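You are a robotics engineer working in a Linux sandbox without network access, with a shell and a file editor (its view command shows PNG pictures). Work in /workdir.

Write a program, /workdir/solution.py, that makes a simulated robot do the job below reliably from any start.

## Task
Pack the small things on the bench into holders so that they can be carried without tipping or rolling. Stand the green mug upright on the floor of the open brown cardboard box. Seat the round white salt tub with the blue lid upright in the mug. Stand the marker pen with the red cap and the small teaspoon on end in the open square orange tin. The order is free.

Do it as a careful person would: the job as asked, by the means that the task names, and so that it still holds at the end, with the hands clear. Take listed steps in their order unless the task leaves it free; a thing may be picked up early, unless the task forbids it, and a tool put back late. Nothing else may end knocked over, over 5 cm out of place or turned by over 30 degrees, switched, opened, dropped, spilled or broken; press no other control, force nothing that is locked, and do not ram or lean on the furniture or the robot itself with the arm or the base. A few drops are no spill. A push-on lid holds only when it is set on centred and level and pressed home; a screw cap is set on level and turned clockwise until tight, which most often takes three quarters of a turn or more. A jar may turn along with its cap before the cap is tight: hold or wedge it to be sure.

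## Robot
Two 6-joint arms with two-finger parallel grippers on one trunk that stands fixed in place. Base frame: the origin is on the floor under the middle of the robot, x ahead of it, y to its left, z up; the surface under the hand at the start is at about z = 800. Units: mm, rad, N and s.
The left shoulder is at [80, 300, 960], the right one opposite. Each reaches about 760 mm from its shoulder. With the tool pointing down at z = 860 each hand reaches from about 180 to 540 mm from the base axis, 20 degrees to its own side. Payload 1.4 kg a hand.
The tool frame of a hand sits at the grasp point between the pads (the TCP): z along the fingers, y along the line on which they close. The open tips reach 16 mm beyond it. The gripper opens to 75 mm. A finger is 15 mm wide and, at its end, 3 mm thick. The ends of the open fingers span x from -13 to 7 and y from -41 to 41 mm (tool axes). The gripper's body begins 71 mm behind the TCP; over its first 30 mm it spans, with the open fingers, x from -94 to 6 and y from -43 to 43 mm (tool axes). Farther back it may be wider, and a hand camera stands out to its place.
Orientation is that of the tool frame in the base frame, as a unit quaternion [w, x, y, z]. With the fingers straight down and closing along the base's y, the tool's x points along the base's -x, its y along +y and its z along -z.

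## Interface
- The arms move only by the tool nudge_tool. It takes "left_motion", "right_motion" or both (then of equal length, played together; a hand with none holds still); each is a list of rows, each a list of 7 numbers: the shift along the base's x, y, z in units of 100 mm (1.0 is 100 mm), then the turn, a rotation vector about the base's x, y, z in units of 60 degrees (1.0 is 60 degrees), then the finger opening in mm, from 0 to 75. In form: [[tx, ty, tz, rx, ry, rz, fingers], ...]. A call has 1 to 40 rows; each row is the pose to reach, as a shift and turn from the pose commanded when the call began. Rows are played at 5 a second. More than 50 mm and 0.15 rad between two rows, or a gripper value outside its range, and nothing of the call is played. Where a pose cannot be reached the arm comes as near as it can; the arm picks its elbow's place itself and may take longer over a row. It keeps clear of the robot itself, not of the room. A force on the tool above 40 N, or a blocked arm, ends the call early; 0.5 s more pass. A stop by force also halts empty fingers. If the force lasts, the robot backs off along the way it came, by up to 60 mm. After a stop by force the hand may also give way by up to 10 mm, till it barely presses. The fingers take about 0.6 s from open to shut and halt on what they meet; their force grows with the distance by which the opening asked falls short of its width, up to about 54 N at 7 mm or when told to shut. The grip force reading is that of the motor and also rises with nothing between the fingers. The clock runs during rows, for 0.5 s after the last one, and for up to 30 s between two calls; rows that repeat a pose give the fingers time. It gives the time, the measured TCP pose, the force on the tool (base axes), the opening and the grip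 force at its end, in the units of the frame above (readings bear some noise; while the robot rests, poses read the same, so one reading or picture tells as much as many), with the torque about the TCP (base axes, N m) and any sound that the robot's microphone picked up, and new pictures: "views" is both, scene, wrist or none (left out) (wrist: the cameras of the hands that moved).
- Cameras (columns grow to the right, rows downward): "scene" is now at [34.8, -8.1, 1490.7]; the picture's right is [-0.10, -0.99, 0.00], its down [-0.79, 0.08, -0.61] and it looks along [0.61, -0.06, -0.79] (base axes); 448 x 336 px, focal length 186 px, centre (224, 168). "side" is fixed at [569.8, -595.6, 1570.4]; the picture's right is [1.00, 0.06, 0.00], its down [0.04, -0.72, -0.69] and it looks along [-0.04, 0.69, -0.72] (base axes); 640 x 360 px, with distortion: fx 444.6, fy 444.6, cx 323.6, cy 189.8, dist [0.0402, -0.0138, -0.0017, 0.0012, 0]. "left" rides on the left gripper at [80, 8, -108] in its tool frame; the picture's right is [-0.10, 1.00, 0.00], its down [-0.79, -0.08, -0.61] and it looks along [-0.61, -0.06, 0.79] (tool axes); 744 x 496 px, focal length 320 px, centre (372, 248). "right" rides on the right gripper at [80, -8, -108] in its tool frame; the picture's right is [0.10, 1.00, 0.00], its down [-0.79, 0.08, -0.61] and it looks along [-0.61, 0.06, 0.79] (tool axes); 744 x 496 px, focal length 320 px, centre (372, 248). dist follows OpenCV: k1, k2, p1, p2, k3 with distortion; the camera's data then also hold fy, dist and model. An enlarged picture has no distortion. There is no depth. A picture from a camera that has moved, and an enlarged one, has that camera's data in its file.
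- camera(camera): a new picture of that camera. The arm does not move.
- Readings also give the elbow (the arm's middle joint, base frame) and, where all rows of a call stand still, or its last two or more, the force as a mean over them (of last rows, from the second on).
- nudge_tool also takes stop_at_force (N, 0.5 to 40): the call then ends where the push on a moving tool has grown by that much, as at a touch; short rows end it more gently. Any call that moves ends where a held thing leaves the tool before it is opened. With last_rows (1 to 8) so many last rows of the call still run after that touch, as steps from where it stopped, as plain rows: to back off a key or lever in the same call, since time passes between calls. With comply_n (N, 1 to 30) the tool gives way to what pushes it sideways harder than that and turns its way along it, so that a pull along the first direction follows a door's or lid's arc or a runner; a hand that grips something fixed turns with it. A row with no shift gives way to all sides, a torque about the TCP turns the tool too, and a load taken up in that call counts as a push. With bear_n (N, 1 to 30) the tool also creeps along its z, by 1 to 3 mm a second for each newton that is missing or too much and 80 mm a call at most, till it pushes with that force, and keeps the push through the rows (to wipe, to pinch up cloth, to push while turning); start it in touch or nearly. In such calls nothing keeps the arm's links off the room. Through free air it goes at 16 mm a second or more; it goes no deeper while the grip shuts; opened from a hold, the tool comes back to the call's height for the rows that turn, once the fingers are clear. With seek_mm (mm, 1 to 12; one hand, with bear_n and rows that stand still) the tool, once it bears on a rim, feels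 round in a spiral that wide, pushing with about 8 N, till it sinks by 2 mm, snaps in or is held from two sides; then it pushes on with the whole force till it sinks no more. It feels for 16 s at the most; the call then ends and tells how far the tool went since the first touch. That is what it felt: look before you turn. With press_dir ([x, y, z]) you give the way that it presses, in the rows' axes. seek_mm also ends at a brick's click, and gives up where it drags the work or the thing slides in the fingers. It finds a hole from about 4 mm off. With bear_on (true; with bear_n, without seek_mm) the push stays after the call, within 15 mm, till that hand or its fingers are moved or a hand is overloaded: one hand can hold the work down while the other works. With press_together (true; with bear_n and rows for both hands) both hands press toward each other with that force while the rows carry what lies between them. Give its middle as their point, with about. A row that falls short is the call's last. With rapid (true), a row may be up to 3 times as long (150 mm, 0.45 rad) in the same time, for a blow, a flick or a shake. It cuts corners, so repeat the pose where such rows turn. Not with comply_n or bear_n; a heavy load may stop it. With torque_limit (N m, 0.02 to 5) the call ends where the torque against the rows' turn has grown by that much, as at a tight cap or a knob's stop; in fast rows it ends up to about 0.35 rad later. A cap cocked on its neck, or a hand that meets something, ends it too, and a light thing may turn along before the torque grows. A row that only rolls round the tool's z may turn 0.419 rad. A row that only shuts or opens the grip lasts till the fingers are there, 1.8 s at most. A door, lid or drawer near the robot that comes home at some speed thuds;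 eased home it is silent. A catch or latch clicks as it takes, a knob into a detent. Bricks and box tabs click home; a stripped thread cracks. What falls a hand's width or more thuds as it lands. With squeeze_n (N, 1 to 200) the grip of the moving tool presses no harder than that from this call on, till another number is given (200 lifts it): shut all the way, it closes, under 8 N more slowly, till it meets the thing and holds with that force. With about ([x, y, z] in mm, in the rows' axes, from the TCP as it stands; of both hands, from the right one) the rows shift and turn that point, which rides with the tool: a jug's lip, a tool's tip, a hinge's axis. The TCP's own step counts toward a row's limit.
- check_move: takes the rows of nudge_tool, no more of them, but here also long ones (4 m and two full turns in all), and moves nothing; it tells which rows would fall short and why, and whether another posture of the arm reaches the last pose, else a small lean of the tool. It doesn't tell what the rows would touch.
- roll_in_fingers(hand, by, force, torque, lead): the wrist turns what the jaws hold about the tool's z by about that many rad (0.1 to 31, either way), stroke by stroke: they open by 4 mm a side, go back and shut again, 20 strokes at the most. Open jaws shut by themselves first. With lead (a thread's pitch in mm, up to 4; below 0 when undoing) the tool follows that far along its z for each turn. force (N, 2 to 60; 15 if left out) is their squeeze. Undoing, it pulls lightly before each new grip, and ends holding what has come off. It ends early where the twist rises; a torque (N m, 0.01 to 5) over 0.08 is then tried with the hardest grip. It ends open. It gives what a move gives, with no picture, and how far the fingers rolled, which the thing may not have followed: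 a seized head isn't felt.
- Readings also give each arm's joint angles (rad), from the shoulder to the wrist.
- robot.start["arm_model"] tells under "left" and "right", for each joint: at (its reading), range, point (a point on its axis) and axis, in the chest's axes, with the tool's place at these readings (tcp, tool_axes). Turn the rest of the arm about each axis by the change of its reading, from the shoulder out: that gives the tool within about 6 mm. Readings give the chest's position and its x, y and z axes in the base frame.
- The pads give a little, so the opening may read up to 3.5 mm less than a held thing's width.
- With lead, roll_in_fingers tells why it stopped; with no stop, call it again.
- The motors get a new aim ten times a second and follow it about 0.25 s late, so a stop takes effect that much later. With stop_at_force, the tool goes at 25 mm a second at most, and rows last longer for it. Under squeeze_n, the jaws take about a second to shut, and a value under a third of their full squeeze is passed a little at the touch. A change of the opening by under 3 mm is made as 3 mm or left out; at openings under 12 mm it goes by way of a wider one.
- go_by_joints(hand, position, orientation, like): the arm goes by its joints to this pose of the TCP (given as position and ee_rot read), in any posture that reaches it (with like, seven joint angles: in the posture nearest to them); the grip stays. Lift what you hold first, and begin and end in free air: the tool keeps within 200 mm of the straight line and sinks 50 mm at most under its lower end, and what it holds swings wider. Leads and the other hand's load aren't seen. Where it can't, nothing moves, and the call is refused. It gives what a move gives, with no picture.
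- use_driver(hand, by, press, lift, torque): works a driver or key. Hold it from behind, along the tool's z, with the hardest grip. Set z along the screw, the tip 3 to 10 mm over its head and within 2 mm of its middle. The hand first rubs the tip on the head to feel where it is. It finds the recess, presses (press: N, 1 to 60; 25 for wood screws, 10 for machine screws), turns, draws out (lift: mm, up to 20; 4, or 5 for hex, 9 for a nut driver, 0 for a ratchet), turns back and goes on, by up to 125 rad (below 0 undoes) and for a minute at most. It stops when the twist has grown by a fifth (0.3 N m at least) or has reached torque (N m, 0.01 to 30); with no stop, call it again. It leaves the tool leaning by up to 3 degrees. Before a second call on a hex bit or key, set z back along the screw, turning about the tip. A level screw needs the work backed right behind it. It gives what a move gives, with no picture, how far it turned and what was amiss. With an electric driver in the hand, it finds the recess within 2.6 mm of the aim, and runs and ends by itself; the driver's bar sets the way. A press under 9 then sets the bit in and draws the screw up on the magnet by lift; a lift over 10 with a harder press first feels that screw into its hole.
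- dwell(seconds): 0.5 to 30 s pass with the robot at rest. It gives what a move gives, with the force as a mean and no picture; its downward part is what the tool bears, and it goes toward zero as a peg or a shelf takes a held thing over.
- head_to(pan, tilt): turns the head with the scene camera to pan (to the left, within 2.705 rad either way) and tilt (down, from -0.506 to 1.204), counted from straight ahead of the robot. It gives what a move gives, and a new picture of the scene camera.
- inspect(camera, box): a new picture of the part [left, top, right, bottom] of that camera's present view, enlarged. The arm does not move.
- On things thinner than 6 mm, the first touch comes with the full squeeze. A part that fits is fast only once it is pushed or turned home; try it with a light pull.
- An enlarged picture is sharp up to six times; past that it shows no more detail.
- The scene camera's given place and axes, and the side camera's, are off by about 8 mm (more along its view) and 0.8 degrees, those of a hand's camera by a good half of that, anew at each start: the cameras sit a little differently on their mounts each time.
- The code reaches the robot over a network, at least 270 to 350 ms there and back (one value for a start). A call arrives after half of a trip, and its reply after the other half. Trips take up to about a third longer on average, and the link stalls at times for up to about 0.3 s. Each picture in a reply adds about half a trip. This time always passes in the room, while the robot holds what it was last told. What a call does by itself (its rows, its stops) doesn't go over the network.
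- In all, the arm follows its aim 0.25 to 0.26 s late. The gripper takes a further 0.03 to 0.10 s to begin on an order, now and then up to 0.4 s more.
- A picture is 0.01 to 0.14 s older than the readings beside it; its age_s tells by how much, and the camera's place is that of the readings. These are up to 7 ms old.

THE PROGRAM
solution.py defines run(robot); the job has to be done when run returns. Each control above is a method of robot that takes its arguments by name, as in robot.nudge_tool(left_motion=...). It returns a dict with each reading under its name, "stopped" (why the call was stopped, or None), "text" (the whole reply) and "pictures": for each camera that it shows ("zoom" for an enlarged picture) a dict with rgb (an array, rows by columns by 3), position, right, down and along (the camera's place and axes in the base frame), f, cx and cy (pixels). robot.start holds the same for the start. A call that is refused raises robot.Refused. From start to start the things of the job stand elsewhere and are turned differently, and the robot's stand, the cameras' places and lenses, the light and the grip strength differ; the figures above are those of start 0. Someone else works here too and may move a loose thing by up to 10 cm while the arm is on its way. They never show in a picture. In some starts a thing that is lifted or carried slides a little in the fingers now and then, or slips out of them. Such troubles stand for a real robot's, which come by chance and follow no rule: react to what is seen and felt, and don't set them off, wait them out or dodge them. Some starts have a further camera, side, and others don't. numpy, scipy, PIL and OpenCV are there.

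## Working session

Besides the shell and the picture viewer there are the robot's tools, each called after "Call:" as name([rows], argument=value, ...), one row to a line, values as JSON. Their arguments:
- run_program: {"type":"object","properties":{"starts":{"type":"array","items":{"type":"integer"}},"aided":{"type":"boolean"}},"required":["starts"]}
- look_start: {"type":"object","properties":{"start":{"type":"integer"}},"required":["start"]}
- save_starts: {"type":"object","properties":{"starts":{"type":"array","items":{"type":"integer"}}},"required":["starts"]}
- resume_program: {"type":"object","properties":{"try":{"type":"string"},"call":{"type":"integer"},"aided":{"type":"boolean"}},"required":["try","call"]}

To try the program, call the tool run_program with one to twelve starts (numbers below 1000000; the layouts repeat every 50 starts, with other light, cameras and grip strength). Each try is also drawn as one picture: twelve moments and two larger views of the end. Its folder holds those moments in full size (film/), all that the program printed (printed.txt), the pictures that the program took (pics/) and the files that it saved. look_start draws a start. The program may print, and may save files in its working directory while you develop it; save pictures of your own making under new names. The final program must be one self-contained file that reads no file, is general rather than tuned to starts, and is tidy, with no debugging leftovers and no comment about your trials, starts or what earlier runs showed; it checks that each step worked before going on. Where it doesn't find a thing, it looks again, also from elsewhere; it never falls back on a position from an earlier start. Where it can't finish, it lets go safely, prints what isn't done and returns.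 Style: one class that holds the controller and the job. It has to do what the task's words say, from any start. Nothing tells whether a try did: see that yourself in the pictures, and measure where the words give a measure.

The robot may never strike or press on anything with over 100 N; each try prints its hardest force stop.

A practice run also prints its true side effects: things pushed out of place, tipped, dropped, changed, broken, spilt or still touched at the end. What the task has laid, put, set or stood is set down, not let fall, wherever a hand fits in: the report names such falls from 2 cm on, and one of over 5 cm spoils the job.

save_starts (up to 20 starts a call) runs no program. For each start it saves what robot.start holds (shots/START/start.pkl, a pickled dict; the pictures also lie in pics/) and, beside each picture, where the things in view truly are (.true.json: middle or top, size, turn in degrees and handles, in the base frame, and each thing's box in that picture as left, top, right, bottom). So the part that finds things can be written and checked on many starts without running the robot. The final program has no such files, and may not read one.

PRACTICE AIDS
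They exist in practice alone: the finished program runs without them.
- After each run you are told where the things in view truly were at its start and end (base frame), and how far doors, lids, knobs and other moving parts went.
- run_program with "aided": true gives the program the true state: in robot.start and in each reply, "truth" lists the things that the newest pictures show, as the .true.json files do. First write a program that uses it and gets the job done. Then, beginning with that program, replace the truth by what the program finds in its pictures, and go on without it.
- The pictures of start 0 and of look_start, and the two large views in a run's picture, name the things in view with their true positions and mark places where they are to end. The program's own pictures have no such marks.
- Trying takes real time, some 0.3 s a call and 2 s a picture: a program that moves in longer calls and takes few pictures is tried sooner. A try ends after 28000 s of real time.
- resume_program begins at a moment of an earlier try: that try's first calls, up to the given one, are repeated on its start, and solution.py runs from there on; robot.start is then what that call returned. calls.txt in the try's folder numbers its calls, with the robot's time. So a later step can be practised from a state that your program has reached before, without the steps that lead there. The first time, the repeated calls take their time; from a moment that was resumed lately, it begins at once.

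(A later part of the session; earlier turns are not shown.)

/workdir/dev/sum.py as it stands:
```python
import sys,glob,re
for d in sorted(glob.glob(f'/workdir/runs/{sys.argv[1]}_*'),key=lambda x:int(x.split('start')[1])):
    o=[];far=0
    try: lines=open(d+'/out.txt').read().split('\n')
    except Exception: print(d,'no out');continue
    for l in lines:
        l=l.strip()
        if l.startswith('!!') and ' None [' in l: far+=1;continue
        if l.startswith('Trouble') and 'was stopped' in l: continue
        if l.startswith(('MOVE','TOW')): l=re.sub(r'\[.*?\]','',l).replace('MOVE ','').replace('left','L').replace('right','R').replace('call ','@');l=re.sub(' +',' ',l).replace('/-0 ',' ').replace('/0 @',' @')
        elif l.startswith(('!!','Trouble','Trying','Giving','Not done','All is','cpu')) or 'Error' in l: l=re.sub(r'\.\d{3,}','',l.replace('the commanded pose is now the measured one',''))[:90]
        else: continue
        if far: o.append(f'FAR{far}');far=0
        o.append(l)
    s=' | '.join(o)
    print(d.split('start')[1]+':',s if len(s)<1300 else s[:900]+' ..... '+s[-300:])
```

```bash
cd /workdir/dev && cat src/80_job.py
```

```text
    # ---- handling

    def grip(self, hand, name, grasp, opening):
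        """Close in on a thing by sight and shut the fingers on it."""
        state, pose = self.hands[hand], self.poses[name]
        state.opening = opening
        state.misses.append(pose @ grasp)
        self.travel(hand, approach(name, pose, grasp, LOOK_BACK))
        for distances in ([45, 32], [22, 14], [7, 0], [0]):
            view = self.place(self.snap(hand))
            if distances[0] > 20:
                self.anchor(view)
            match = fit([view], name, pose, self.others(name), (10, 10, 3, 0, 0, 0.1), reach=12)
            print('  take look', step_to(match.pose, pose) * [1, 1, 1, 57, 57, 57], round(match.score, 2), round(match.filled, 2), round(match.shown, 2))  #DBG
            self.dump([view], 'take', {name: match.pose})  #DBG
            if not match.present:
                raise RuntimeError(f"the {name} is not where it was")
            pose = match.pose
            for distance in distances:
                self.settle(hand, approach(name, pose, grasp, distance), 1.5 + distance / 20)
        self.set_fingers(hand, 0, squeeze_n=JOBS[name].squeeze)
        print('  grip', self.state[hand + '_width'], self.state[hand + '_grasp_force'], self.state[hand + '_contact_force'], self.shortfall(hand, pose @ grasp)[:3])  #DBG
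        if self.state[hand + "_width"] < 3:
            raise RuntimeError(f"the fingers missed the {name}")
        state.held, state.origin, state.grip = name, pose, inverse(pose) @ self.tool(hand)
        del self.poses[name], state.misses[-1]

    def pinching(self, hand):
        return self.hands[hand].opening == 0 and self.state[hand + "_width"] > 0.8

    def held_pose(self, hand):
        return self.tool(hand) @ inverse(self.hands[hand].grip)

    def lift(self, hand):
        """Take up the held thing's weight and raise it clear."""
        state = self.hands[hand]
        lifted = shifted(self.tool(hand), rise_from(state.held, self.held_pose(hand), self.poses) * UP)
        if not state.load:
            state.load = JOBS[state.held].weight
            self.nudge(hand, along(self.brace(hand, self.reading(hand)), [0.3, 0.6, 1]))
        self.slide(hand, lifted)
        self.settle(hand, lifted, 5)
        self.check_grip(hand, [self.place(self.snap(hand))])

    def check_grip(self, hand, views):
        """See how the held thing sits in the fingers now."""
        state, tool = self.hands[hand], self.tool(hand)
        pose = tool @ inverse(state.grip)
        match = fit(views, state.held, pose, self.poses, (6, 3, 6, 0.06, 0.15, 0.06), tool, 12)
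        print('  in hand', step_to(inverse(tool) @ match.pose @ state.grip, frame()) * [1, 1, 1, 57, 57, 57], round(match.score, 2), round(match.filled, 2), [round(t.share, 2) for t in match.traces], self.state[hand + '_width'])  #DBG
        self.dump(match.views, 'held', {**self.poses, state.held: match.pose})  #DBG
        if not (match.present and self.pinching(hand)):
            state.misses.append(state.origin @ state.grip)
            raise RuntimeError(f"the {state.held} does not show in the hand")
        state.grip = inverse(match.pose) @ tool

    def lower(self, hand, goal):
        """Go down to a pose in short steps till the held thing stands; returns the height left."""
        stalled = 0
        for _ in range(40):
            step, before = self.shortfall(hand, goal), self.tool(hand)
            if step[2] > 8 or stalled > (8 if step[2] > -4 else 30):
                break
            drop = np.clip(-step[2] / 2, 5, 11)
            step = np.clip(0.7 * step, -LARGEST_CORRECTION, LARGEST_CORRECTION)
            step[2] = -drop
            self.nudge(hand, [step / 2, step])
            sunk = (before - self.tool(hand))[2, 3]
            stalled = stalled + drop if sunk < 0.25 * drop else 0
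            print('    lower', self.shortfall(hand, goal) * [1, 1, 1, 57, 57, 57], round(drop, 1), round(sunk, 1), self.state[hand + '_contact_force'])  #DBG
        self.nudge(hand, [np.append(0.6 * stalled * UP, 0 * UP)])
        return -self.shortfall(hand, goal)[2]

    def release(self, hand):
        """Hand the weight over, open the fingers and draw back."""
        state = self.hands[hand]
        self.nudge(hand, along(self.brace(hand, self.reading(hand)), [-0.25, -0.5, -0.7]))
        print('  unloaded', place_of(self.tool(hand)))  #DBG
        self.poses[state.held] = self.held_pose(hand)
        state.held, state.load = None, 0.0
        self.loosen(hand)
        self.slide(hand, backed_off(self.tool(hand), LOOK_BACK))

    def put(self, hand, spots=None):
        """Set the held thing down in its holder, or on one of the given spots."""
        state = self.hands[hand]
        name, holder = state.held, JOBS[state.held].holder
        goals, costs = spots or self.seats(name)
        costs = costs + self.handling_costs(hand, name, goals, state.grip[None])[:, 0]
        print('  put cost', costs.min())  #DBG
        if costs.min() == np.inf:
            raise RuntimeError(f"the {name} cannot be set down as it is held")
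        goal = goals[costs.argmin()]
        rise = rise_from(name, goal, self.poses) * UP
        self.travel(hand, shifted(goal, rise + 8 * UP) @ state.grip)
        for _ in range(3):
            self.settle(hand, shifted(goal, rise) @ state.grip)
            area = np.concatenate(corners_of(name, shifted(goal, along(rise, [0.3, 1]))))
            views = [self.close_view(camera, area) for camera in ("scene", OTHER[hand])]
            if not spots:
                match = fit(views, holder, self.poses[holder], self.others(holder), reach=12)
                print('  holder', step_to(match.pose, self.poses[holder]) * [1, 1, 1, 57, 57, 57], round(match.score, 2), [round(t.share, 2) for t in match.traces], [a.centre - b.centre for a, b in zip(match.views, views)])  #DBG
                if match.score < 0.4:
                    self.find_again(hand, holder)
                goal = shifted(goal, place_of(match.pose - self.poses[holder]))
                self.poses[holder], views = match.pose, match.views
                for view in views:
                    view.doubt = 0.5
            self.check_grip(hand, views + [self.place(self.snap(hand))])
            if norm(self.shortfall(hand, shifted(goal, rise) @ state.grip)[:3]) < 6:
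                break
        left = self.lower(hand, goal @ state.grip)
        if left > 15:
            raise RuntimeError(f"the {name} is caught on its way down")
        self.release(hand)

    def find_again(self, hand, holder):
        """Find a holder that is not where it was, along with what stands in or around it."""
        near = self.poses[holder][:3, 3] + grid([-190, 190], [-190, 190], [0, 100])
        views = [self.close_view(camera, near) for camera in ("scene", OTHER[hand])]
        self.locate([name for name in self.poses if name != "spoon"], views)
        self.dump(views, 'survey')  #DBG
        raise RuntimeError(f"the {holder} is not where it was")

    def tow(self, name, move):
        """Draw a thing that cannot be lifted as it is across the bench."""
        hand, step = move.hand, move.step
        print('TOW', name, hand, round(move.cost, 1), place_of(move.grasp), _angles(self.poses[name] @ move.grasp), step * [1, 1, 1, 57, 57, 57], 'call', len(self.robot.log))  #DBG
        self.grip(hand, name, move.grasp, move.kind.opening)
        goal = nudged(self.tool(hand), step)
        self.slide(hand, shifted(self.tool(hand), move.kind.relief * UP + 4 * unit(step[:3])), 6)
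        self.slide(hand, nudged(self.tool(hand), step), 6)
        self.dump([self.place(self.snap(hand))], 'tow')  #DBG
        self.lower(hand, goal)
        self.release(hand)

    def transfer(self, name):
        """Bring a thing into its holder, or a step nearer to that."""
        for needed in (name, JOBS[name].holder):
            if needed not in self.poses:
                self.look_around(needed)
        move, lying = self.plan(name), name not in SLENDER and self.poses[name][2, 2] < 0.9
        if (lying or name == "mug") and move.cost > (55 if lying else 25):
            tow = self.plan_tow(name)
            if tow.cost < np.inf:
                return self.tow(name, tow)
        if move.cost == np.inf:
            raise RuntimeError(f"no hand can get at the {name}")
        hand = move.hand
        print('MOVE', name, move.hand, round(move.cost, 1), 'relay' if move.spots else '', place_of(move.grasp), _angles(self.poses[name] @ move.grasp), 'call', len(self.robot.log))  #DBG
        if move.skew:
            print('MOVE turn', move.skew / DEG)  #DBG
            self.grip(hand, name, skewed(move.grasp, move.skew), WIDE_OPEN)
            return self.release(hand)
        self.grip(hand, name, move.grasp, JOBS[name].opening)
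        for last in (False, False, True):
            self.lift(hand)
            try:
                return self.put(hand, move.spots)
            except RuntimeError as trouble:
                if last or not self.pinching(hand):
                    raise
                print(f"Trying again: {trouble}.")

    def let_go(self, hand):
        """Put back what a hand still holds after trouble, and bring the hand up empty."""
        state = self.hands[hand]
        if state.opening == 0:
            self.call("dwell", seconds=2)
            if state.held and self.pinching(hand):
                rise, drop = (rise_from(state.held, pose, self.poses) * UP
                              for pose in (self.held_pose(hand), state.origin))
                self.slide(hand, shifted(self.tool(hand), rise))
                self.travel(hand, shifted(state.origin, drop) @ state.grip)
                self.lower(hand, state.origin @ state.grip)
                return self.release(hand)
            state.held, state.load = None, 0.0
            self.loosen(hand)
        if self.tool(hand)[2, 3] < BENCH + 150:
            self.slide(hand, backed_off(self.tool(hand), LOOK_BACK))

    def abandon(self, hand):
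        """Set a thing that cannot be put back down on whatever is under it."""
        self.lower(hand, shifted(self.tool(hand), (BENCH + 20 - self.tool(hand)[2, 3]) * UP))
        self.release(hand)

    # ---- the whole job

    def done(self, name):
        return name in self.poses and self.inside(name, self.poses[name])

    def attempt(self, step, *arguments, times=1):
        """Whether a step works within so many attempts."""
        for _ in range(times):
            try:
                step(*arguments)
                return True
            except (RuntimeError, ValueError, LookupError, cv2.error, self.robot.Refused) as trouble:
                print(f"Trouble: {trouble}.")
        return False

    def run(self):
        """Look, pack one thing that is not packed, and look again, till all is seen to be done."""
        tries = dict.fromkeys(JOBS, 0)
        ready = self.attempt(self.calibrate, times=2)
        while ready and self.attempt(self.survey, times=5):
            pending = [name for name in JOBS if not self.done(name) and tries[name] < MOST_TRIES
                       and (name != "tub" or self.done("mug"))]
            if not pending:
                break
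            name = min(pending, key=lambda name: tries[name] // 4)
            tries[name] += 1 if name in self.poses else 3
            self.attempt(self.transfer, name)
        for hand in SIDE:
            self.attempt(self.abandon if self.hands[hand].held else self.let_go, hand)
        undone = [f"the {name} is not in the {job.holder}" for name, job in JOBS.items()
                  if not self.done(name)]
        print("Not done: " + "; ".join(undone) + "." if undone else "All is packed.")


def run(robot):
    Packer(robot).run()
```

Call:
run_program(starts=[214,215,216,217,218,219,221,222,223])

```text
start 214: the program ran to its end; ended at 418 s after 312 calls; force stops 0; side effects: none; picture: runs/048_start214/film.png
truly, at the start (base frame, mm): mug middle [642.0, -151.0, 847.0], turned -92.0 degrees; bag box top [537.0, 203.0, 804.0], turned -106.0 degrees; salt tub middle [268.0, 46.0, 861.0], turned -62.0 degrees; marker pen middle [289.0, -77.0, 809.0], turned -143.0 degrees; black tea tin middle [344.0, -211.0, 856.0], turned 95.0 degrees; teaspoon middle [385.0, -350.0, 807.0], turned -104.0 degrees; box for folded bags middle [537.0, 203.0, 845.0], turned -106.0 degrees; lid middle [680.0, -330.0, 809.0], turned -90.0 degrees; flour scoop middle [660.0, -495.0, 821.0], turned 0.0 degrees; rubber stamp middle [530.0, -640.0, 839.0], turned -90.0 degrees
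truly, at the end (base frame, mm): mug middle [538.0, 178.0, 851.0], turned -23.0 degrees; bag box top [537.0, 203.0, 804.0], turned -106.0 degrees; salt tub middle [525.0, 186.0, 872.0], turned -79.0 degrees; marker pen middle [362.0, -225.0, 871.0], turned 148.0 degrees; black tea tin middle [343.0, -210.0, 856.0], turned 97.0 degrees; teaspoon middle [321.0, -212.0, 871.0], turned -167.0 degrees; box for folded bags middle [537.0, 203.0, 845.0], turned -106.0 degrees; lid middle [680.0, -330.0, 809.0], turned -90.0 degrees
truly, parts that move: spray bottle trigger turns from 0 (shut) to 20 (open) degrees: -0 at the start, -0 to -0 on the way, -0 at the end; price checker switch turns from -7 (shut) to 7 (open) degrees: -7 at the start, -7 to -7 on the way, -7 at the end

start 215: the program ran to its end; ended at 511 s after 409 calls; force stops 0; side effects: none; picture: runs/048_start215/film.png
truly, at the start (base frame, mm): mug middle [532.0, -4.0, 847.0], turned 74.0 degrees; bag box top [707.0, 233.0, 804.0], turned 176.0 degrees; salt tub middle [426.0, 205.0, 861.0], turned 47.0 degrees; marker pen middle [372.0, 44.0, 809.0], turned 11.0 degrees; black tea tin middle [545.0, -161.0, 856.0], turned 35.0 degrees; teaspoon middle [337.0, -234.0, 807.0], turned 53.0 degrees; box for folded bags middle [707.0, 233.0, 845.0], turned 176.0 degrees; lid middle [730.0, -280.0, 809.0], turned -90.0 degrees; flour scoop middle [710.0, -445.0, 821.0], turned 0.0 degrees; rubber stamp middle [580.0, -590.0, 839.0], turned -90.0 degrees; left packing bench drawer middle [573.0, 88.0, 672.0], slid to 0.0 (shut 0.0, open 620.0)
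truly, at the end (base frame, mm): mug middle [688.0, 250.0, 851.0], turned 83.0 degrees; bag box top [707.0, 233.0, 804.0], turned 176.0 degrees; salt tub middle [688.0, 232.0, 872.0], turned 50.0 degrees; marker pen middle [558.0, -148.0, 872.0], turned 41.0 degrees; black tea tin middle [545.0, -161.0, 856.0], turned 35.0 degrees; teaspoon middle [524.0, -171.0, 872.0], turned -170.0 degrees; rubber stamp middle [580.0, -590.0, 839.0], turned -90.0 degrees
truly, parts that move: left packing bench drawer slides from 0 (shut) to 620 (open) mm: 0 at the start, 0 to 0 on the way, 0 at the end; price checker switch turns from -7 (shut) to 7 (open) degrees: -7 at the start, -7 to -7 on the way, -7 at the end; spray bottle trigger turns from 0 (shut) to 20 (open) degrees: -0 at the start, -0 to -0 on the way, -0 at the end

start 216: the program ran to its end; ended at 637 s after 502 calls; force stops 0; side effects: none; picture: runs/048_start216/film.png
truly, at the start (base frame, mm): mug middle [661.0, -15.0, 847.0], turned -33.0 degrees; bag box top [670.0, 213.0, 804.0], turned -168.0 degrees; salt tub middle [359.0, 205.0, 861.0], turned -92.0 degrees; marker pen middle [483.0, 30.0, 809.0], turned -34.0 degrees; black tea tin middle [432.0, -102.0, 856.0], turned 106.0 degrees; teaspoon middle [450.0, -319.0, 807.0], turned -139.0 degrees; box for folded bags middle [670.0, 213.0, 845.0], turned -168.0 degrees; rubber stamp middle [580.0, -540.0, 839.0], turned -90.0 degrees; left packing bench drawer middle [573.0, 138.0, 672.0], slid to 0.0 (shut 0.0, open 620.0); flour scoop middle [710.0, -395.0, 821.0], turned 0.0 degrees; lid middle [730.0, -230.0, 809.0], turned -90.0 degrees; ink pad middle [590.0, -670.0, 808.0], turned -90.0 degrees
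truly, at the end (base frame, mm): mug middle [659.0, 215.0, 851.0], turned -25.0 degrees; bag box top [670.0, 213.0, 804.0], turned -168.0 degrees; salt tub middle [646.0, 222.0, 872.0], turned -80.0 degrees; marker pen middle [449.0, -112.0, 871.0], turned -33.0 degrees; black tea tin middle [432.0, -102.0, 856.0], turned 106.0 degrees; teaspoon middle [410.0, -108.0, 872.0], turned -164.0 degrees; rubber stamp middle [580.0, -540.0, 839.0], turned -90.0 degrees
truly, parts that move: left packing bench drawer slides from 0 (shut) to 620 (open) mm: 0 at the start, 0 to 0 on the way, 0 at the end; price checker switch turns from -7 (shut) to 7 (open) degrees: -7 at the start, -7 to -7 on the way, -7 at the end; right packing bench drawer slides from 0 (shut) to 620 (open) mm: 0 at the start, 0 to 0 on the way, 0 at the end

start 217: the program ran to its end; ended at 410 s after 311 calls; force stops 0; side effects: none; picture: runs/048_start217/film.png
truly, at the start (base frame, mm): mug middle [695.0, 9.0, 847.0], turned 120.0 degrees; bag box top [639.0, 239.0, 804.0], turned 135.0 degrees; salt tub middle [386.0, 345.0, 861.0], turned -39.0 degrees; marker pen middle [329.0, 122.0, 809.0], turned 99.0 degrees; black tea tin middle [553.0, -99.0, 856.0], turned 83.0 degrees; teaspoon middle [341.0, -281.0, 807.0], turned 45.0 degrees; box for folded bags middle [639.0, 239.0, 845.0], turned 135.0 degrees; rubber stamp middle [580.0, -490.0, 839.0], turned -90.0 degrees; flour scoop middle [710.0, -345.0, 821.0], turned 0.0 degrees; lid middle [730.0, -180.0, 809.0], turned -90.0 degrees; ink pad middle [590.0, -620.0, 808.0], turned -90.0 degrees; plastic bag middle [908.0, 358.0, 813.0], its own corners [[828.0, 161.0, 800.0], [1027.0, 181.0, 818.0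], [945.0, 604.0, 810.0], [810.0, 579.0, 804.0]], 71% lying open; cereal bowl middle [780.0, -510.0, 834.0], turned -90.0 degrees
truly, at the end (base frame, mm): mug middle [612.0, 230.0, 851.0], turned 164.0 degrees; bag box top [639.0, 239.0, 804.0], turned 135.0 degrees; salt tub middle [633.0, 224.0, 872.0], turned -45.0 degrees; marker pen middle [571.0, -105.0, 872.0], turned 173.0 degrees; black tea tin middle [552.0, -99.0, 856.0], turned 82.0 degrees; teaspoon middle [529.0, -95.0, 872.0], turned 172.0 degrees; rubber stamp middle [580.0, -490.0, 839.0], turned -90.0 degrees; box for folded bags middle [639.0, 239.0, 845.0], turned 135.0 degrees; ink pad middle [590.0, -620.0, 808.0], turned -90.0 degrees
truly, parts that move: left packing bench drawer slides from 0 (shut) to 620 (open) mm: 0 at the start, 0 to 0 on the way, 0 at the end; price checker switch turns from -7 (shut) to 7 (open) degrees: -7 at the start, -7 to -7 on the way, -7 at the end; right packing bench drawer slides from 0 (shut) to 620 (open) mm: 0 at the start, 0 to 0 on the way, 0 at the end

start 218: the program ran to its end; ended at 507 s after 386 calls; force stops 0; side effects: none; picture: runs/048_start218/film.png
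truly, at the start (base frame, mm): mug middle [687.0, 12.0, 847.0], turned 58.0 degrees; bag box top [600.0, 218.0, 804.0], turned -87.0 degrees; salt tub middle [359.0, 305.0, 861.0], turned -156.0 degrees; marker pen middle [363.0, 120.0, 809.0], turned -135.0 degrees; black tea tin middle [625.0, -139.0, 856.0], turned -125.0 degrees; teaspoon middle [452.0, -253.0, 807.0], turned -50.0 degrees; box for folded bags middle [600.0, 218.0, 845.0], turned -87.0 degrees; rubber stamp middle [630.0, -540.0, 839.0], turned -90.0 degrees; left packing bench drawer middle [623.0, 138.0, 672.0], slid to 0.0 (shut 0.0, open 620.0); flour scoop middle [760.0, -395.0, 821.0], turned 0.0 degrees; lid middle [780.0, -230.0, 809.0], turned -90.0 degrees; right packing bench drawer middle [623.0, -578.0, 672.0], slid to 0.0 (shut 0.0, open 620.0); ink pad middle [640.0, -670.0, 808.0], turned -90.0 degrees
truly, at the end (base frame, mm): mug middle [595.0, 232.0, 851.0], turned 61.0 degrees; bag box top [600.0, 218.0, 804.0], turned -87.0 degrees; salt tub middle [588.0, 215.0, 872.0], turned -165.0 degrees; marker pen middle [604.0, -143.0, 871.0], turned -180.0 degrees; black tea tin middle [625.0, -139.0, 856.0], turned -125.0 degrees; teaspoon middle [615.0, -116.0, 872.0], turned 127.0 degrees; box for folded bags middle [600.0, 218.0, 845.0], turned -87.0 degrees
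truly, parts that move: left packing bench drawer slides from 0 (shut) to 620 (open) mm: 0 at the start, 0 to 0 on the way, 0 at the end; right packing bench drawer slides from 0 (shut) to 620 (open) mm: 0 at the start, 0 to 0 on the way, 0 at the end

start 219: the program ran to its end; ended at 534 s after 387 calls; force stops 0; side effects: none; picture: runs/048_start219/film.png
truly, at the start (base frame, mm): mug middle [687.0, -35.0, 847.0], turned -61.0 degrees; bag box top [644.0, 210.0, 804.0], turned 64.0 degrees; salt tub middle [319.0, 235.0, 861.0], turned -179.0 degrees; marker pen middle [298.0, 89.0, 809.0], turned -122.0 degrees; black tea tin middle [500.0, -24.0, 856.0], turned 10.0 degrees; teaspoon middle [366.0, -217.0, 807.0], turned 80.0 degrees; box for folded bags middle [644.0, 210.0, 845.0], turned 64.0 degrees; lid middle [730.0, -280.0, 809.0], turned -90.0 degrees; left packing bench drawer middle [573.0, 88.0, 672.0], slid to 0.0 (shut 0.0, open 620.0); rubber stamp middle [580.0, -590.0, 839.0], turned -90.0 degrees; right packing bench drawer middle [573.0, -628.0, 672.0], slid to 0.0 (shut 0.0, open 620.0)
truly, at the end (base frame, mm): mug middle [641.0, 240.0, 851.0], turned -36.0 degrees; bag box top [644.0, 210.0, 804.0], turned 64.0 degrees; salt tub middle [630.0, 248.0, 872.0], turned -146.0 degrees; marker pen middle [517.0, -39.0, 872.0], turned -30.0 degrees; black tea tin middle [500.0, -24.0, 856.0], turned 10.0 degrees; teaspoon middle [478.0, -28.0, 872.0], turned -166.0 degrees; rubber stamp middle [580.0, -590.0, 839.0], turned -90.0 degrees
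truly, parts that move: left packing bench drawer slides from 0 (shut) to 620 (open) mm: 0 at the start, 0 to 0 on the way, 0 at the end; right packing bench drawer slides from 0 (shut) to 620 (open) mm: 0 at the start, 0 to 0 on the way, 0 at the end; price checker switch turns from -7 (shut) to 7 (open) degrees: -7 at the start, -7 to -7 on the way, -7 at the end

start 221: the program ran to its end; ended at 628 s after 454 calls; force stops 0; side effects: none; picture: runs/048_start221/film.png
truly, at the start (base frame, mm): mug middle [605.0, -38.0, 847.0], turned -104.0 degrees; bag box top [686.0, 336.0, 804.0], turned 61.0 degrees; salt tub middle [485.0, 311.0, 861.0], turned 52.0 degrees; marker pen middle [473.0, 13.0, 809.0], turned 4.0 degrees; black tea tin middle [634.0, -186.0, 856.0], turned -87.0 degrees; teaspoon middle [483.0, -335.0, 807.0], turned 155.0 degrees; box for folded bags middle [686.0, 336.0, 845.0], turned 61.0 degrees; rubber stamp middle [680.0, -540.0, 839.0], turned -90.0 degrees; left packing bench drawer middle [673.0, 138.0, 672.0], slid to 0.0 (shut 0.0, open 620.0); flour scoop middle [810.0, -395.0, 821.0], turned 0.0 degrees; right packing bench drawer middle [673.0, -578.0, 672.0], slid to 0.0 (shut 0.0, open 620.0); lid middle [830.0, -230.0, 809.0], turned -90.0 degrees
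truly, at the end (base frame, mm): mug middle [660.0, 328.0, 851.0], turned -59.0 degrees; bag box top [686.0, 336.0, 804.0], turned 61.0 degrees; salt tub middle [654.0, 345.0, 872.0], turned 51.0 degrees; marker pen middle [617.0, -173.0, 871.0], turned 137.0 degrees; black tea tin middle [634.0, -186.0, 856.0], turned -87.0 degrees; teaspoon middle [621.0, -206.0, 872.0], turned -141.0 degrees
truly, parts that move: left packing bench drawer slides from 0 (shut) to 620 (open) mm: 0 at the start, 0 to 0 on the way, 0 at the end; right packing bench drawer slides from 0 (shut) to 620 (open) mm: 0 at the start, 0 to 0 on the way, 0 at the end

start 222: the program ran to its end; ended at 708 s after 471 calls; force stops 0; side effects: none; picture: runs/048_start222/film.png
truly, at the start (base frame, mm): mug middle [646.0, 16.0, 847.0], turned -18.0 degrees; bag box top [541.0, 232.0, 804.0], turned -111.0 degrees; salt tub middle [314.0, 165.0, 861.0], turned -31.0 degrees; marker pen middle [390.0, 37.0, 809.0], turned 143.0 degrees; black tea tin middle [374.0, -152.0, 856.0], turned -74.0 degrees; teaspoon middle [359.0, -242.0, 807.0], turned -176.0 degrees; box for folded bags middle [541.0, 232.0, 845.0], turned -111.0 degrees; rubber stamp middle [530.0, -540.0, 839.0], turned -90.0 degrees; flour scoop middle [660.0, -395.0, 821.0], turned 0.0 degrees; lid middle [680.0, -230.0, 809.0], turned -90.0 degrees; ink pad middle [540.0, -670.0, 808.0], turned -90.0 degrees; cereal bowl middle [730.0, -560.0, 834.0], turned -90.0 degrees
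truly, at the end (base frame, mm): mug middle [532.0, 258.0, 851.0], turned 5.0 degrees; bag box top [541.0, 232.0, 804.0], turned -111.0 degrees; salt tub middle [515.0, 258.0, 872.0], turned -4.0 degrees; marker pen middle [364.0, -173.0, 872.0], turned 53.0 degrees; black tea tin middle [374.0, -152.0, 856.0], turned -74.0 degrees; teaspoon middle [339.0, 67.0, 807.0], turned -93.0 degrees; box for folded bags middle [541.0, 232.0, 845.0], turned -111.0 degrees; rubber stamp middle [530.0, -540.0, 839.0], turned -90.0 degrees; flour scoop middle [660.0, -395.0, 821.0], turned 0.0 degrees
truly, parts that move: price checker switch turns from -7 (shut) to 7 (open) degrees: -7 at the start, -7 to -7 on the way, -7 at the end

start 223: the program ran to its end; ended at 460 s after 360 calls; force stops 0; side effects: none; picture: runs/048_start223/film.png
truly, at the start (base frame, mm): mug middle [705.0, -26.0, 847.0], turned -127.0 degrees; salt tub middle [440.0, 157.0, 861.0], turned 117.0 degrees; marker pen middle [317.0, 110.0, 809.0], turned 110.0 degrees; black tea tin middle [464.0, -51.0, 856.0], turned -108.0 degrees; teaspoon middle [406.0, -292.0, 807.0], turned 95.0 degrees; rubber stamp middle [580.0, -490.0, 839.0], turned -90.0 degrees; box for folded bags middle [678.0, 382.0, 845.0], turned -127.0 degrees; left packing bench drawer middle [573.0, 188.0, 672.0], slid to 0.0 (shut 0.0, open 620.0); flour scoop middle [710.0, -345.0, 821.0], turned 0.0 degrees; lid middle [730.0, -180.0, 809.0], turned -90.0 degrees; ink pad middle [590.0, -620.0, 808.0], turned -90.0 degrees; cereal bowl middle [780.0, -510.0, 834.0], turned -90.0 degrees
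truly, at the end (base frame, mm): mug middle [671.0, 392.0, 851.0], turned -106.0 degrees; salt tub middle [679.0, 409.0, 872.0], turned 129.0 degrees; marker pen middle [409.0, -66.0, 871.0], turned 26.0 degrees; black tea tin middle [393.0, -73.0, 856.0], turned -108.0 degrees; teaspoon middle [368.0, -74.0, 872.0], turned -148.0 degrees; rubber stamp middle [580.0, -490.0, 839.0], turned -90.0 degrees; box for folded bags middle [678.0, 382.0, 845.0], turned -127.0 degrees
truly, parts that move: left packing bench drawer slides from 0 (shut) to 620 (open) mm: 0 at the start, 0 to 0 on the way, 0 at the end; price checker switch turns from -7 (shut) to 7 (open) degrees: -7 at the start, -7 to -7 on the way, -7 at the end; spray bottle trigger turns from 0 (shut) to 20 (open) degrees: -0 at the start, -0 to -0 on the way, -0 at the end; right packing bench drawer slides from 0 (shut) to 620 (open) mm: 0 at the start, 0 to 0 on the way, 0 at the end
```

```bash
cd /workdir/dev && python sum.py 048 2>&1 | cut -c1-200 | head -120
```

```text
214: mug R 6.5 14/66 @59 | tub R 5.7 64/70 @120 | pen L 7.0 36/7 @177 | spoon R 13.7 -105/-35 @235 | FAR1 | All is packed. | cpu 53 MB 386
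215: mug L 1.0 -30/50 @58 | tub L 5.9 -9/70 @122 | pen L 5.9 12/7 @177 | !! 199 stopped in row 12 (left hand): the held thing left the tool;  [] | pen R 12.5 relay 5/14 @223 | pen R 5.7 46/7 @278 | sp
216: mug L 3.3 -38/58 @57 | Trouble: the mug is not where it was. | mug L 0.8 -29/50 @89 | tub L 6.7 -22/62 @151 | pen L 12.3 relay -35/35 @207 | pen L 5.9 -46/7 @265 | spoon R 15.1 relay 42/7 @323 | 
217: FAR1 | mug L 11.5 -36/66 @58 | tub L 6.8 -5/62 @114 | pen L 6.1 -82/7 @172 | spoon R 9.2 45/-7 @237 | All is packed. | cpu 56 MB 393
218: mug L 6.5 -26/66 @57 | tub L 7.1 6/54 @114 | pen L 6.4 -134/-7 @166 | spoon R 19.9 -49/0 @226 | Trouble: the spoon is not where it was. | spoon R 19.8 relay -51/7 @255 | spoon L 10.9 60/-7 @307 |
219: mug L 6.2 -46/58 @56 | tub L 7.8 -40/54 @119 | pen L 6.3 -122/7 @173 | spoon R 14.4 relay 81/-7 @224 | Trouble: the spoon is not where it was. | spoon R 15.6 relay 83/-7 @259 | spoon R 11.1 -11/-
221: mug L 0.8 -19/50 @58 | Trouble: the mug is not where it was. | mug L 0.9 -49/50 @89 | tub L 5.8 6/70 @150 | pen L 12.8 relay 4/14 @209 | pen L 6.6 60/-14 @261 | spoon R 22.5 relay -25/-7 @331 | s
222: mug L 0.8 -33/50 @58 | tub L 7.1 -30/54 @122 | pen L 5.8 -37/7 @175 | spoon R 40.6 relay 4/0 @244 | !! 261 stopped in row 9 (right hand): the held thing left the tool;  [] | spoon R 20.3 relay 7/
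223: mug L 15.2 -11/66 @78 | tub L 6.0 -23/70 @156 | pen L 10.8 -70/42 @220 | spoon R 15.0 96/-7 @283 | All is packed. | cpu 56 MB 381
```

View /workdir/runs/048_start222/film.png

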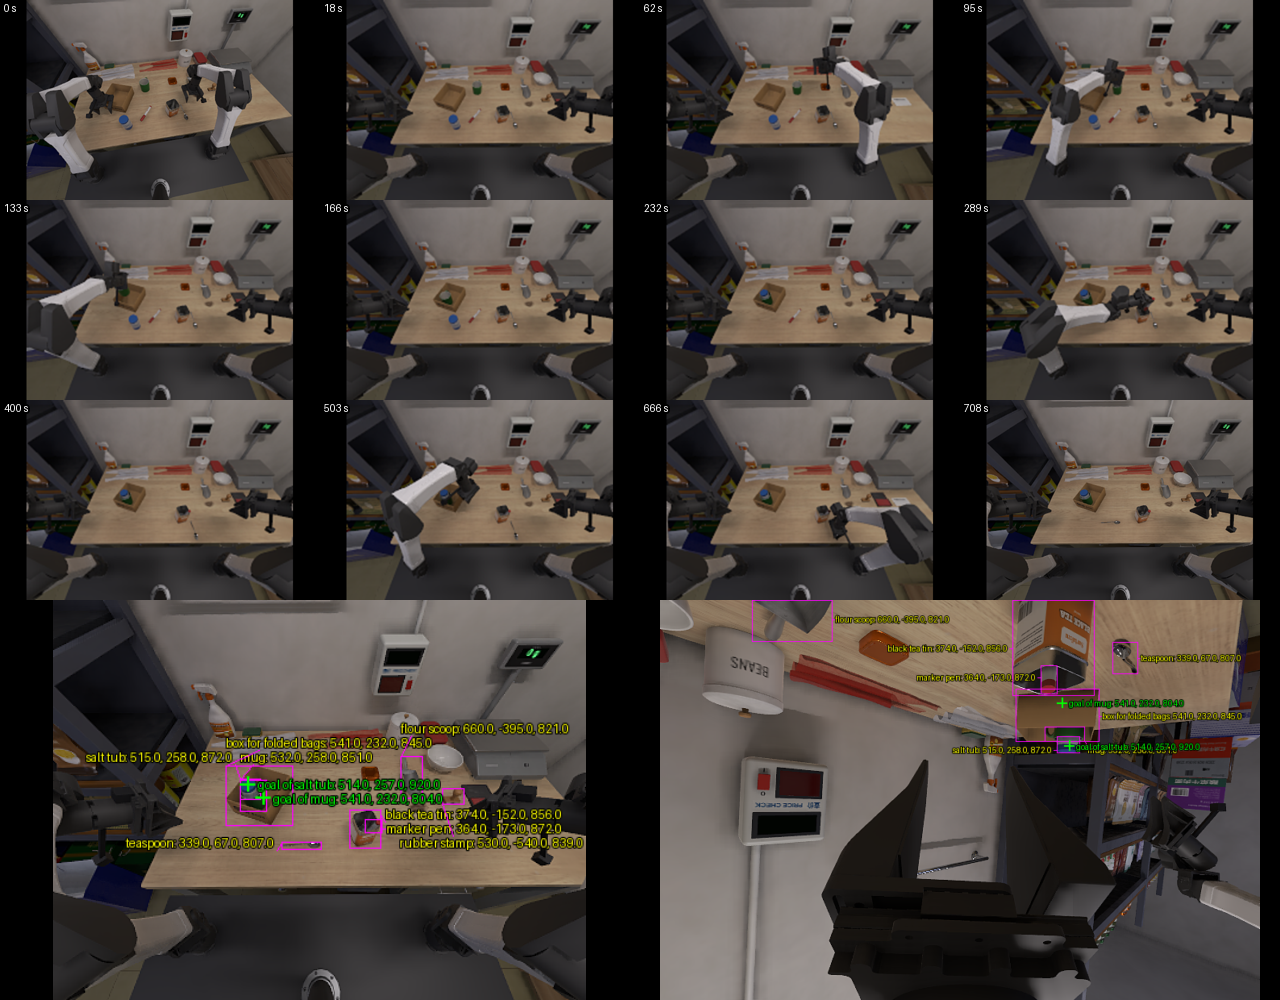

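```bash
cd /workdir/dev && python sum.py 048 2>&1 | grep -E '^(215|216|218|219|221|222)'; grep -n -v '^    ' ../runs/048_start222/printed.txt | cut -c1-220 | tail -90
```

```text
215: mug L 1.0 -30/50 @58 | tub L 5.9 -9/70 @122 | pen L 5.9 12/7 @177 | !! 199 stopped in row 12 (left hand): the held thing left the tool;  [] | pen R 12.5 relay 5/14 @223 | pen R 5.7 46/7 @278 | spoon R 7.4 54/-7 @336 | All is packed. | cpu 65 MB 396
216: mug L 3.3 -38/58 @57 | Trouble: the mug is not where it was. | mug L 0.8 -29/50 @89 | tub L 6.7 -22/62 @151 | pen L 12.3 relay -35/35 @207 | pen L 5.9 -46/7 @265 | spoon R 15.1 relay 42/7 @323 | Trying again: the spoon cannot be set down as it is held. | Trying again: the spoon cannot be set down as it is held. | Trouble: the spoon cannot be set down as it is held. | spoon R 16.8 relay 42/0 @371 | spoon R 9.6 -90/-14 @425 | All is packed. | cpu 80 MB 388
218: mug L 6.5 -26/66 @57 | tub L 7.1 6/54 @114 | pen L 6.4 -134/-7 @166 | spoon R 19.9 -49/0 @226 | Trouble: the spoon is not where it was. | spoon R 19.8 relay -51/7 @255 | spoon L 10.9 60/-7 @307 | All is packed. | cpu 63 MB 387
219: mug L 6.2 -46/58 @56 | tub L 7.8 -40/54 @119 | pen L 6.3 -122/7 @173 | spoon R 14.4 relay 81/-7 @224 | Trouble: the spoon is not where it was. | spoon R 15.6 relay 83/-7 @259 | spoon R 11.1 -11/-14 @312 | All is packed. | cpu 66 MB 389
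221: mug L 0.8 -19/50 @58 | Trouble: the mug is not where it was. | mug L 0.9 -49/50 @89 | tub L 5.8 6/70 @150 | pen L 12.8 relay 4/14 @209 | pen L 6.6 60/-14 @261 | spoon R 22.5 relay -25/-7 @331 | spoon R 13.2 -75/-14 @381 | All is packed. | cpu 74 MB 392
222: mug L 0.8 -33/50 @58 | tub L 7.1 -30/54 @122 | pen L 5.8 -37/7 @175 | spoon R 40.6 relay 4/0 @244 | !! 261 stopped in row 9 (right hand): the held thing left the tool;  [] | spoon R 20.3 relay 7/42 @285 | Trouble: the spoon is not where it was. | Trouble: the spoon is nowhere to be seen. | Trouble: the spoon is nowhere to be seen. | Trouble: the spoon is nowhere to be seen. | spoon R 20.2 relay 8/0 @427 | Not done: the spoon is not in the tin. | cpu 170 MB 407
```

```bash
cd /workdir/dev && cat src/65_look.py src/70_plan.py
```

```text
    # ---- finding things

    def inside(self, name, pose):
        """Whether a thing at this pose stands in its holder as the job asks."""
        if name not in JOBS or JOBS[name].holder not in self.poses:
            return False
        holder = self.poses[JOBS[name].holder]
        x, y, _ = abs(place_of(inverse(holder) @ pose))
        if name == "mug":
            return pose[2, 2] > 0.98 and x < 50 and y < 60
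        if name == "tub":
            return min(pose[2, 2], holder[2, 2]) > 0.98 and np.hypot(x, y) < 14
        return abs(pose[2, 0]) > 0.7 and max(x, y) < 45

    def fit_resting(self, name, pose, views):
        """Fit a thing that rests on the bench or in its holder."""
        others = self.others(name)
        if not self.inside(name, pose):
            pose = at_rest(name, pose)
        elif name in SLENDER:
            return fit(views, name, pose, others, spread=(12, 12, 2, 0.2, 0.2, 0.5), reach=14)
        else:
            floor = self.poses[JOBS[name].holder][2, 3] + JOBS[name].seats[0][0, 2, 3]
            pose = shifted(at_rest(name, pose), (floor - BENCH) * UP)
        match = fit(views, name, pose, others, reach=max(9, 0.2 * THINGS[name].blob))
        if name in ("mug", "tub") and match.score > 0.35:
            alike = look_alikes(name, match.pose)
            evidence = [evidence_of([trace(view, name, one, others, 5) for view in match.views])
                        for one in alike]
            match = fit(views, name, alike[np.argmax(evidence)], others)
        return match

    def convincing(self, name, match):
        if self.inside(name, match.pose):
            return match.score > (0.35 if name in SLENDER else THINGS[name].sure)
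        return match.score > THINGS[name].sure and match.shown > 0.45

    def guesses(self, name, views):
        """Batches of poses to try for a thing: where it was, in its holder, then anywhere."""
        if name in self.poses:
            yield [self.poses[name]]
        yield search(views[0], name, rests_of(name)[0])
        if name in ("tub", "pen") and JOBS[name].holder in self.poses:
            seats, others = self.seats(name)[0][::5], self.others(name)
            evidence = [evidence_of([trace(view, name, seat, others, 7) for view in views])
                        for seat in seats]
            yield seats[np.argsort(evidence)[-6:]]
        for view in views:
            yield [pose for rest in rests_of(name) for pose in search(view, name, rest)]

    def locate(self, names, views, thorough=True):
        """Update the poses of these things from the pictures; returns the names not found."""
        missing = []
        for name in names:
            for batch in islice(self.guesses(name, views), None if thorough else 1):
                matches = [self.fit_resting(name, pose, views) for pose in batch]
                print('  locate', name, [(place_of(m.pose), round(bearing(axis_of(m.pose, 0)) / DEG), round(m.score, 2), round(m.shown, 2)) for m in sorted(matches, key=lambda m: -m.score)[:2]])  #DBG
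                matches = [match for match in matches if self.convincing(name, match)]
                if matches:
                    self.poses[name] = max(matches, key=lambda match: match.evidence).pose
                    break
            else:
                missing.append(name)
        return missing

    def survey(self):
        """Park both hands and find all things afresh with the head camera and both hand cameras.

        Little shows of a slender thing in the tin.  One that was stood in it counts as still there
        if the tin has kept its place and the thing is nowhere on the bench.
        """
        for hand in SIDE:
            self.let_go(hand)
            self.park(hand)
        missing = list(THINGS)
        if all(name in self.poses for name in missing):
            area = np.concatenate([corners_of(*thing) for thing in self.poses.items()])
            missing = self.locate(missing, [self.close_view(one, area) for one in self.cameras], False)
        if missing:
            views = [self.close_view(camera, WORK_AREA) for camera in self.cameras]
            missing, self.overview = self.locate(missing, views), views[0]
            self.dump(views, 'survey')  #DBG
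        for name in missing:
            if name not in SLENDER or not self.done(name):
                self.poses.pop(name, None)

    def look_around(self, name):
        """Search for a thing with the hand cameras from above the bench."""
        for hand, side in SIDE.items():
            for x, y, yaw, lean in ((400, 330, 0, 15), (380, 80, -45, 15), (580, 300, 0, 42),
                                    (550, 70, -25, 42)):
                self.travel(hand, tool_pose([x, side * y, BENCH + 205], side * yaw * DEG, lean * DEG))
                if not self.locate([name], [self.place(self.snap(hand))]):
                    self.park(hand)
                    return
            self.park(hand)
        raise RuntimeError(f"the {name} is nowhere to be seen")

    # ---- planning

    def handling_costs(self, hand, name, poses, grasps, opening=None, least_slack=3):
        """How awkward each grasp is for taking or leaving a thing at each pose; inf if it can't."""
        obstacles = self.others(name)
        rise = rise_from(name, poses[0], obstacles) * UP
        costs = np.full((len(poses), len(grasps)), np.inf)
        pairs = self.random.permutation(costs.size)[:60000]
        for shift, most in ((0 * rise, None), (rise, 4000)):
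            tools = poses[pairs // len(grasps)] @ grasps[pairs % len(grasps)]
            pairs = pairs[solve_arm(hand, shifted(tools, shift)).slack > -22][:most]
            if not len(pairs):
                return costs
        poses, grasps = poses[pairs // len(grasps)], grasps[pairs % len(grasps)]
        tools = poses @ grasps
        stages = np.array([tools, approach(name, poses, grasps, LOOK_BACK), shifted(tools, rise)])
        arm = solve_arm(hand, self.as_read(hand, stages, rounds=1))
        slack = arm.slack.min(0)
        room = clearance(hand, stages[:2], opening or JOBS[name].opening, obstacles).min(0)
        stretch = (np.maximum(30 - slack, 0) / 8) ** 2
        crowding = (np.maximum(18 - room, 0) / 6) ** 2 + np.maximum(5 - room, 0) ** 2 / 2
        contortion = arm.angles[0, :, 4:] ** 2 @ [2, 0.4] + 30 * tools[:, 2, 1] ** 4
        cost = stretch + crowding + contortion
        for miss in self.hands[hand].misses:
            cost += 6 * np.exp(-norm(step_to(tools, miss) / np.repeat([30, 0.3], 3)) ** 2)
        costs.flat[pairs] = np.where((slack > least_slack) & (room > 1), cost, np.inf)
        return costs

    def seats(self, name):
        """The poses in which a thing counts as packed, and their costs, which grow with crowding."""
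        base, (seats, costs) = self.poses[JOBS[name].holder], JOBS[name].seats
        seats = frame(place_of(base)) @ turn(UP, bearing(axis_of(base, 0))) @ seats
        way_down = apply(seats, bulk_of(name)) + along(UP, [[[0]], [[35]], [[70]]])
        room = distance_to_things(self.others(name), way_down).min(axis=(0, 2))
        return seats, costs + (np.maximum(12 - room, 0) / 5) ** 2

    def free_spots(self, name):
        """Poses on bare bench within easy reach, where a thing can be left for a better grasp."""
        wood = colour_at(self.overview, "wood card", project(self.overview, map_points()[::5, ::5]))
        patches = cv2.connectedComponents(np.uint8(wood > 0.5), connectivity=4)[1]
        top = np.float32(patches == np.bincount(patches[patches > 0]).argmax())
        spots = grid(np.arange(300, 620, 35), np.arange(-385, 386, 35), [BENCH])
        around = spots[:, None] + drum((30, 0), (60, 0), (85, 0))
        bare = sample(top, (around - MAP_CORNER)[..., [1, 0]] / 5).mean(1)
        room = distance_to_things(self.others(name), spots + 10 * UP)
        costs = 50 * (1 - bare) + (np.maximum(110 - room, 0) / 12) ** 2
        free = (costs < 8) & (room > 83) & (norm(spots[:, :2]) < 600)
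        costs += norm(spots - place_of(self.poses[name])) / 120
        poses = frame(spots[free])[:, None] @ turn(UP, np.arange(0, 360, 15) * DEG)
        return poses.reshape(-1, 4, 4), np.repeat(costs[free], poses.shape[1])

    def taking_costs(self, hand, name):
        """How awkward each grasp is for taking a thing, and how far that must be turned first."""
        pose, (grasps, grasp_costs) = self.poses[name], JOBS[name].grasps
        skews, costs = [0.0], [self.handling_costs(hand, name, pose[None], grasps)]
        for skew in np.array([-50, -25, 25, 50]) * DEG if name in SLENDER else ():
            room = distance_to_things(self.others(name), apply(pose @ turn(UP, skew), bulk_of(name)))
            possible = (abs(grasps[:, 0, 3]) < 35) & (room.min() > 15)
            skews.append(skew)
            costs.append(np.where(possible, 10 + 4 * abs(skew), np.inf)
                         + self.handling_costs(hand, name, pose[None], skewed(grasps, skew), WIDE_OPEN))
        levers = bulk_of(name).mean(0) - place_of(grasps)
        twist = JOBS[name].weight * dot(np.cross(levers, pose[2, :3]), axis_of(grasps, 1))
        costs = grasp_costs + (twist / JOBS[name].squeeze) ** 2 + np.concatenate(costs)
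        return costs.min(0), np.take(skews, costs.argmin(0))

    def best_move(self, name, goals, goal_costs):
        """The cheapest hand and grasp to bring a thing to one of the goals."""
        grasps, moves = JOBS[name].grasps[0], []
        for hand in SIDE:
            take, skews = self.taking_costs(hand, name)
            order = np.argsort(take)[:max(np.isfinite(take).sum(), 1)]
            leave = self.handling_costs(hand, name, goals, grasps[order]) + goal_costs[:, None]
            total = take[order] + leave.min(0)
            best = order[total.argmin()]
            moves.append(Bunch(hand=hand, grasp=grasps[best], skew=skews[best], cost=total.min(),
                               spots=None))
        return min(moves, key=lambda move: move.cost)

    def onward_costs(self, name, spots, goals, goal_costs, most=None):
        """How awkward it is to bring a thing on to a goal from each spot, by its best grasps."""
        grasps, grasp_costs = JOBS[name].grasps
        onward = 40 + norm(place_of(spots) - [400, 0, BENCH]) / 30
        for hand in SIDE:
            leave = self.handling_costs(hand, name, goals, grasps) + goal_costs[:, None]
            finish = grasp_costs + leave.min(0)
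            order = np.argsort(finish)[:most]
            take = self.handling_costs(hand, name, spots, grasps[order])
            onward = np.minimum(onward, np.min(take + finish[order], axis=1))
        return onward

    def plan(self, name):
        """A move straight into the holder, or else to a spot from which that is easy."""
        seats = self.seats(name)
        direct = self.best_move(name, *seats)
        spots, costs = self.free_spots(name)
        if direct.cost < 12 or not len(spots):
            return direct
        costs = costs + self.onward_costs(name, spots, *seats, most=40)
        relay = self.best_move(name, spots, costs + 4)
        relay.spots = spots, costs
        return direct if direct.cost <= relay.cost else relay

    def plan_tow(self, name):
        """The hand, grasp and pull that bring a round thing within easy reach; a lying one may turn."""
        pose, options = self.poses[name], []
        lying, middle = pose[2, 2] < 0.9, apply(pose, bulk_of(name)).mean(0)
        swerve, length, swing = (grid(np.r_[-45:46:15] * (3 if lying else 1), [45, 65, 85, 105],
                                      np.r_[-90:91:30] if lying else [0]) * [DEG, 1, DEG]).T
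        for hand in SIDE:
            pulls = length[:, None] * heading(bearing(arm_base(hand) - middle) + swerve)
            end_costs = np.maximum(440 - (middle + pulls)[:, 0], 0) / 2 - length * np.cos(swerve) / 10
            for share in (0.25, 0.5, 1):
                ends = frame(middle + share * pulls) @ turn(UP, share * swing) @ shifted(pose, -middle)
                room = distance_to_things(self.others(name), apply(ends, bulk_of(name))).min(1)
                end_costs += np.maximum(25 * share ** 2 - room, 0)
            end_costs[room < 3] = np.inf
            if lying:
                end_costs += 2 * swing ** 2 + self.onward_costs(name, ends, *self.free_spots(name))
            for kind in turning_grasps(hand, name, pose) if lying else towing_grasps():
                take = kind.costs + self.handling_costs(hand, name, pose[None], kind.grasps,
                                                        kind.opening, least_slack=-6)[0]
                order = np.argsort(take)[:4000 // len(ends)]
                grasps = kind.grasps[order]
                costs = (take[order] + self.handling_costs(hand, name, ends, grasps, kind.opening)
                         + end_costs[:, None])
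                end, best = np.unravel_index(costs.argmin(), costs.shape)
                options.append(Bunch(cost=costs.min(), hand=hand, kind=kind, grasp=grasps[best],
                                     step=step_to(ends[end] @ grasps[best], pose @ grasps[best])))
        return min(options, key=lambda option: option.cost)
```

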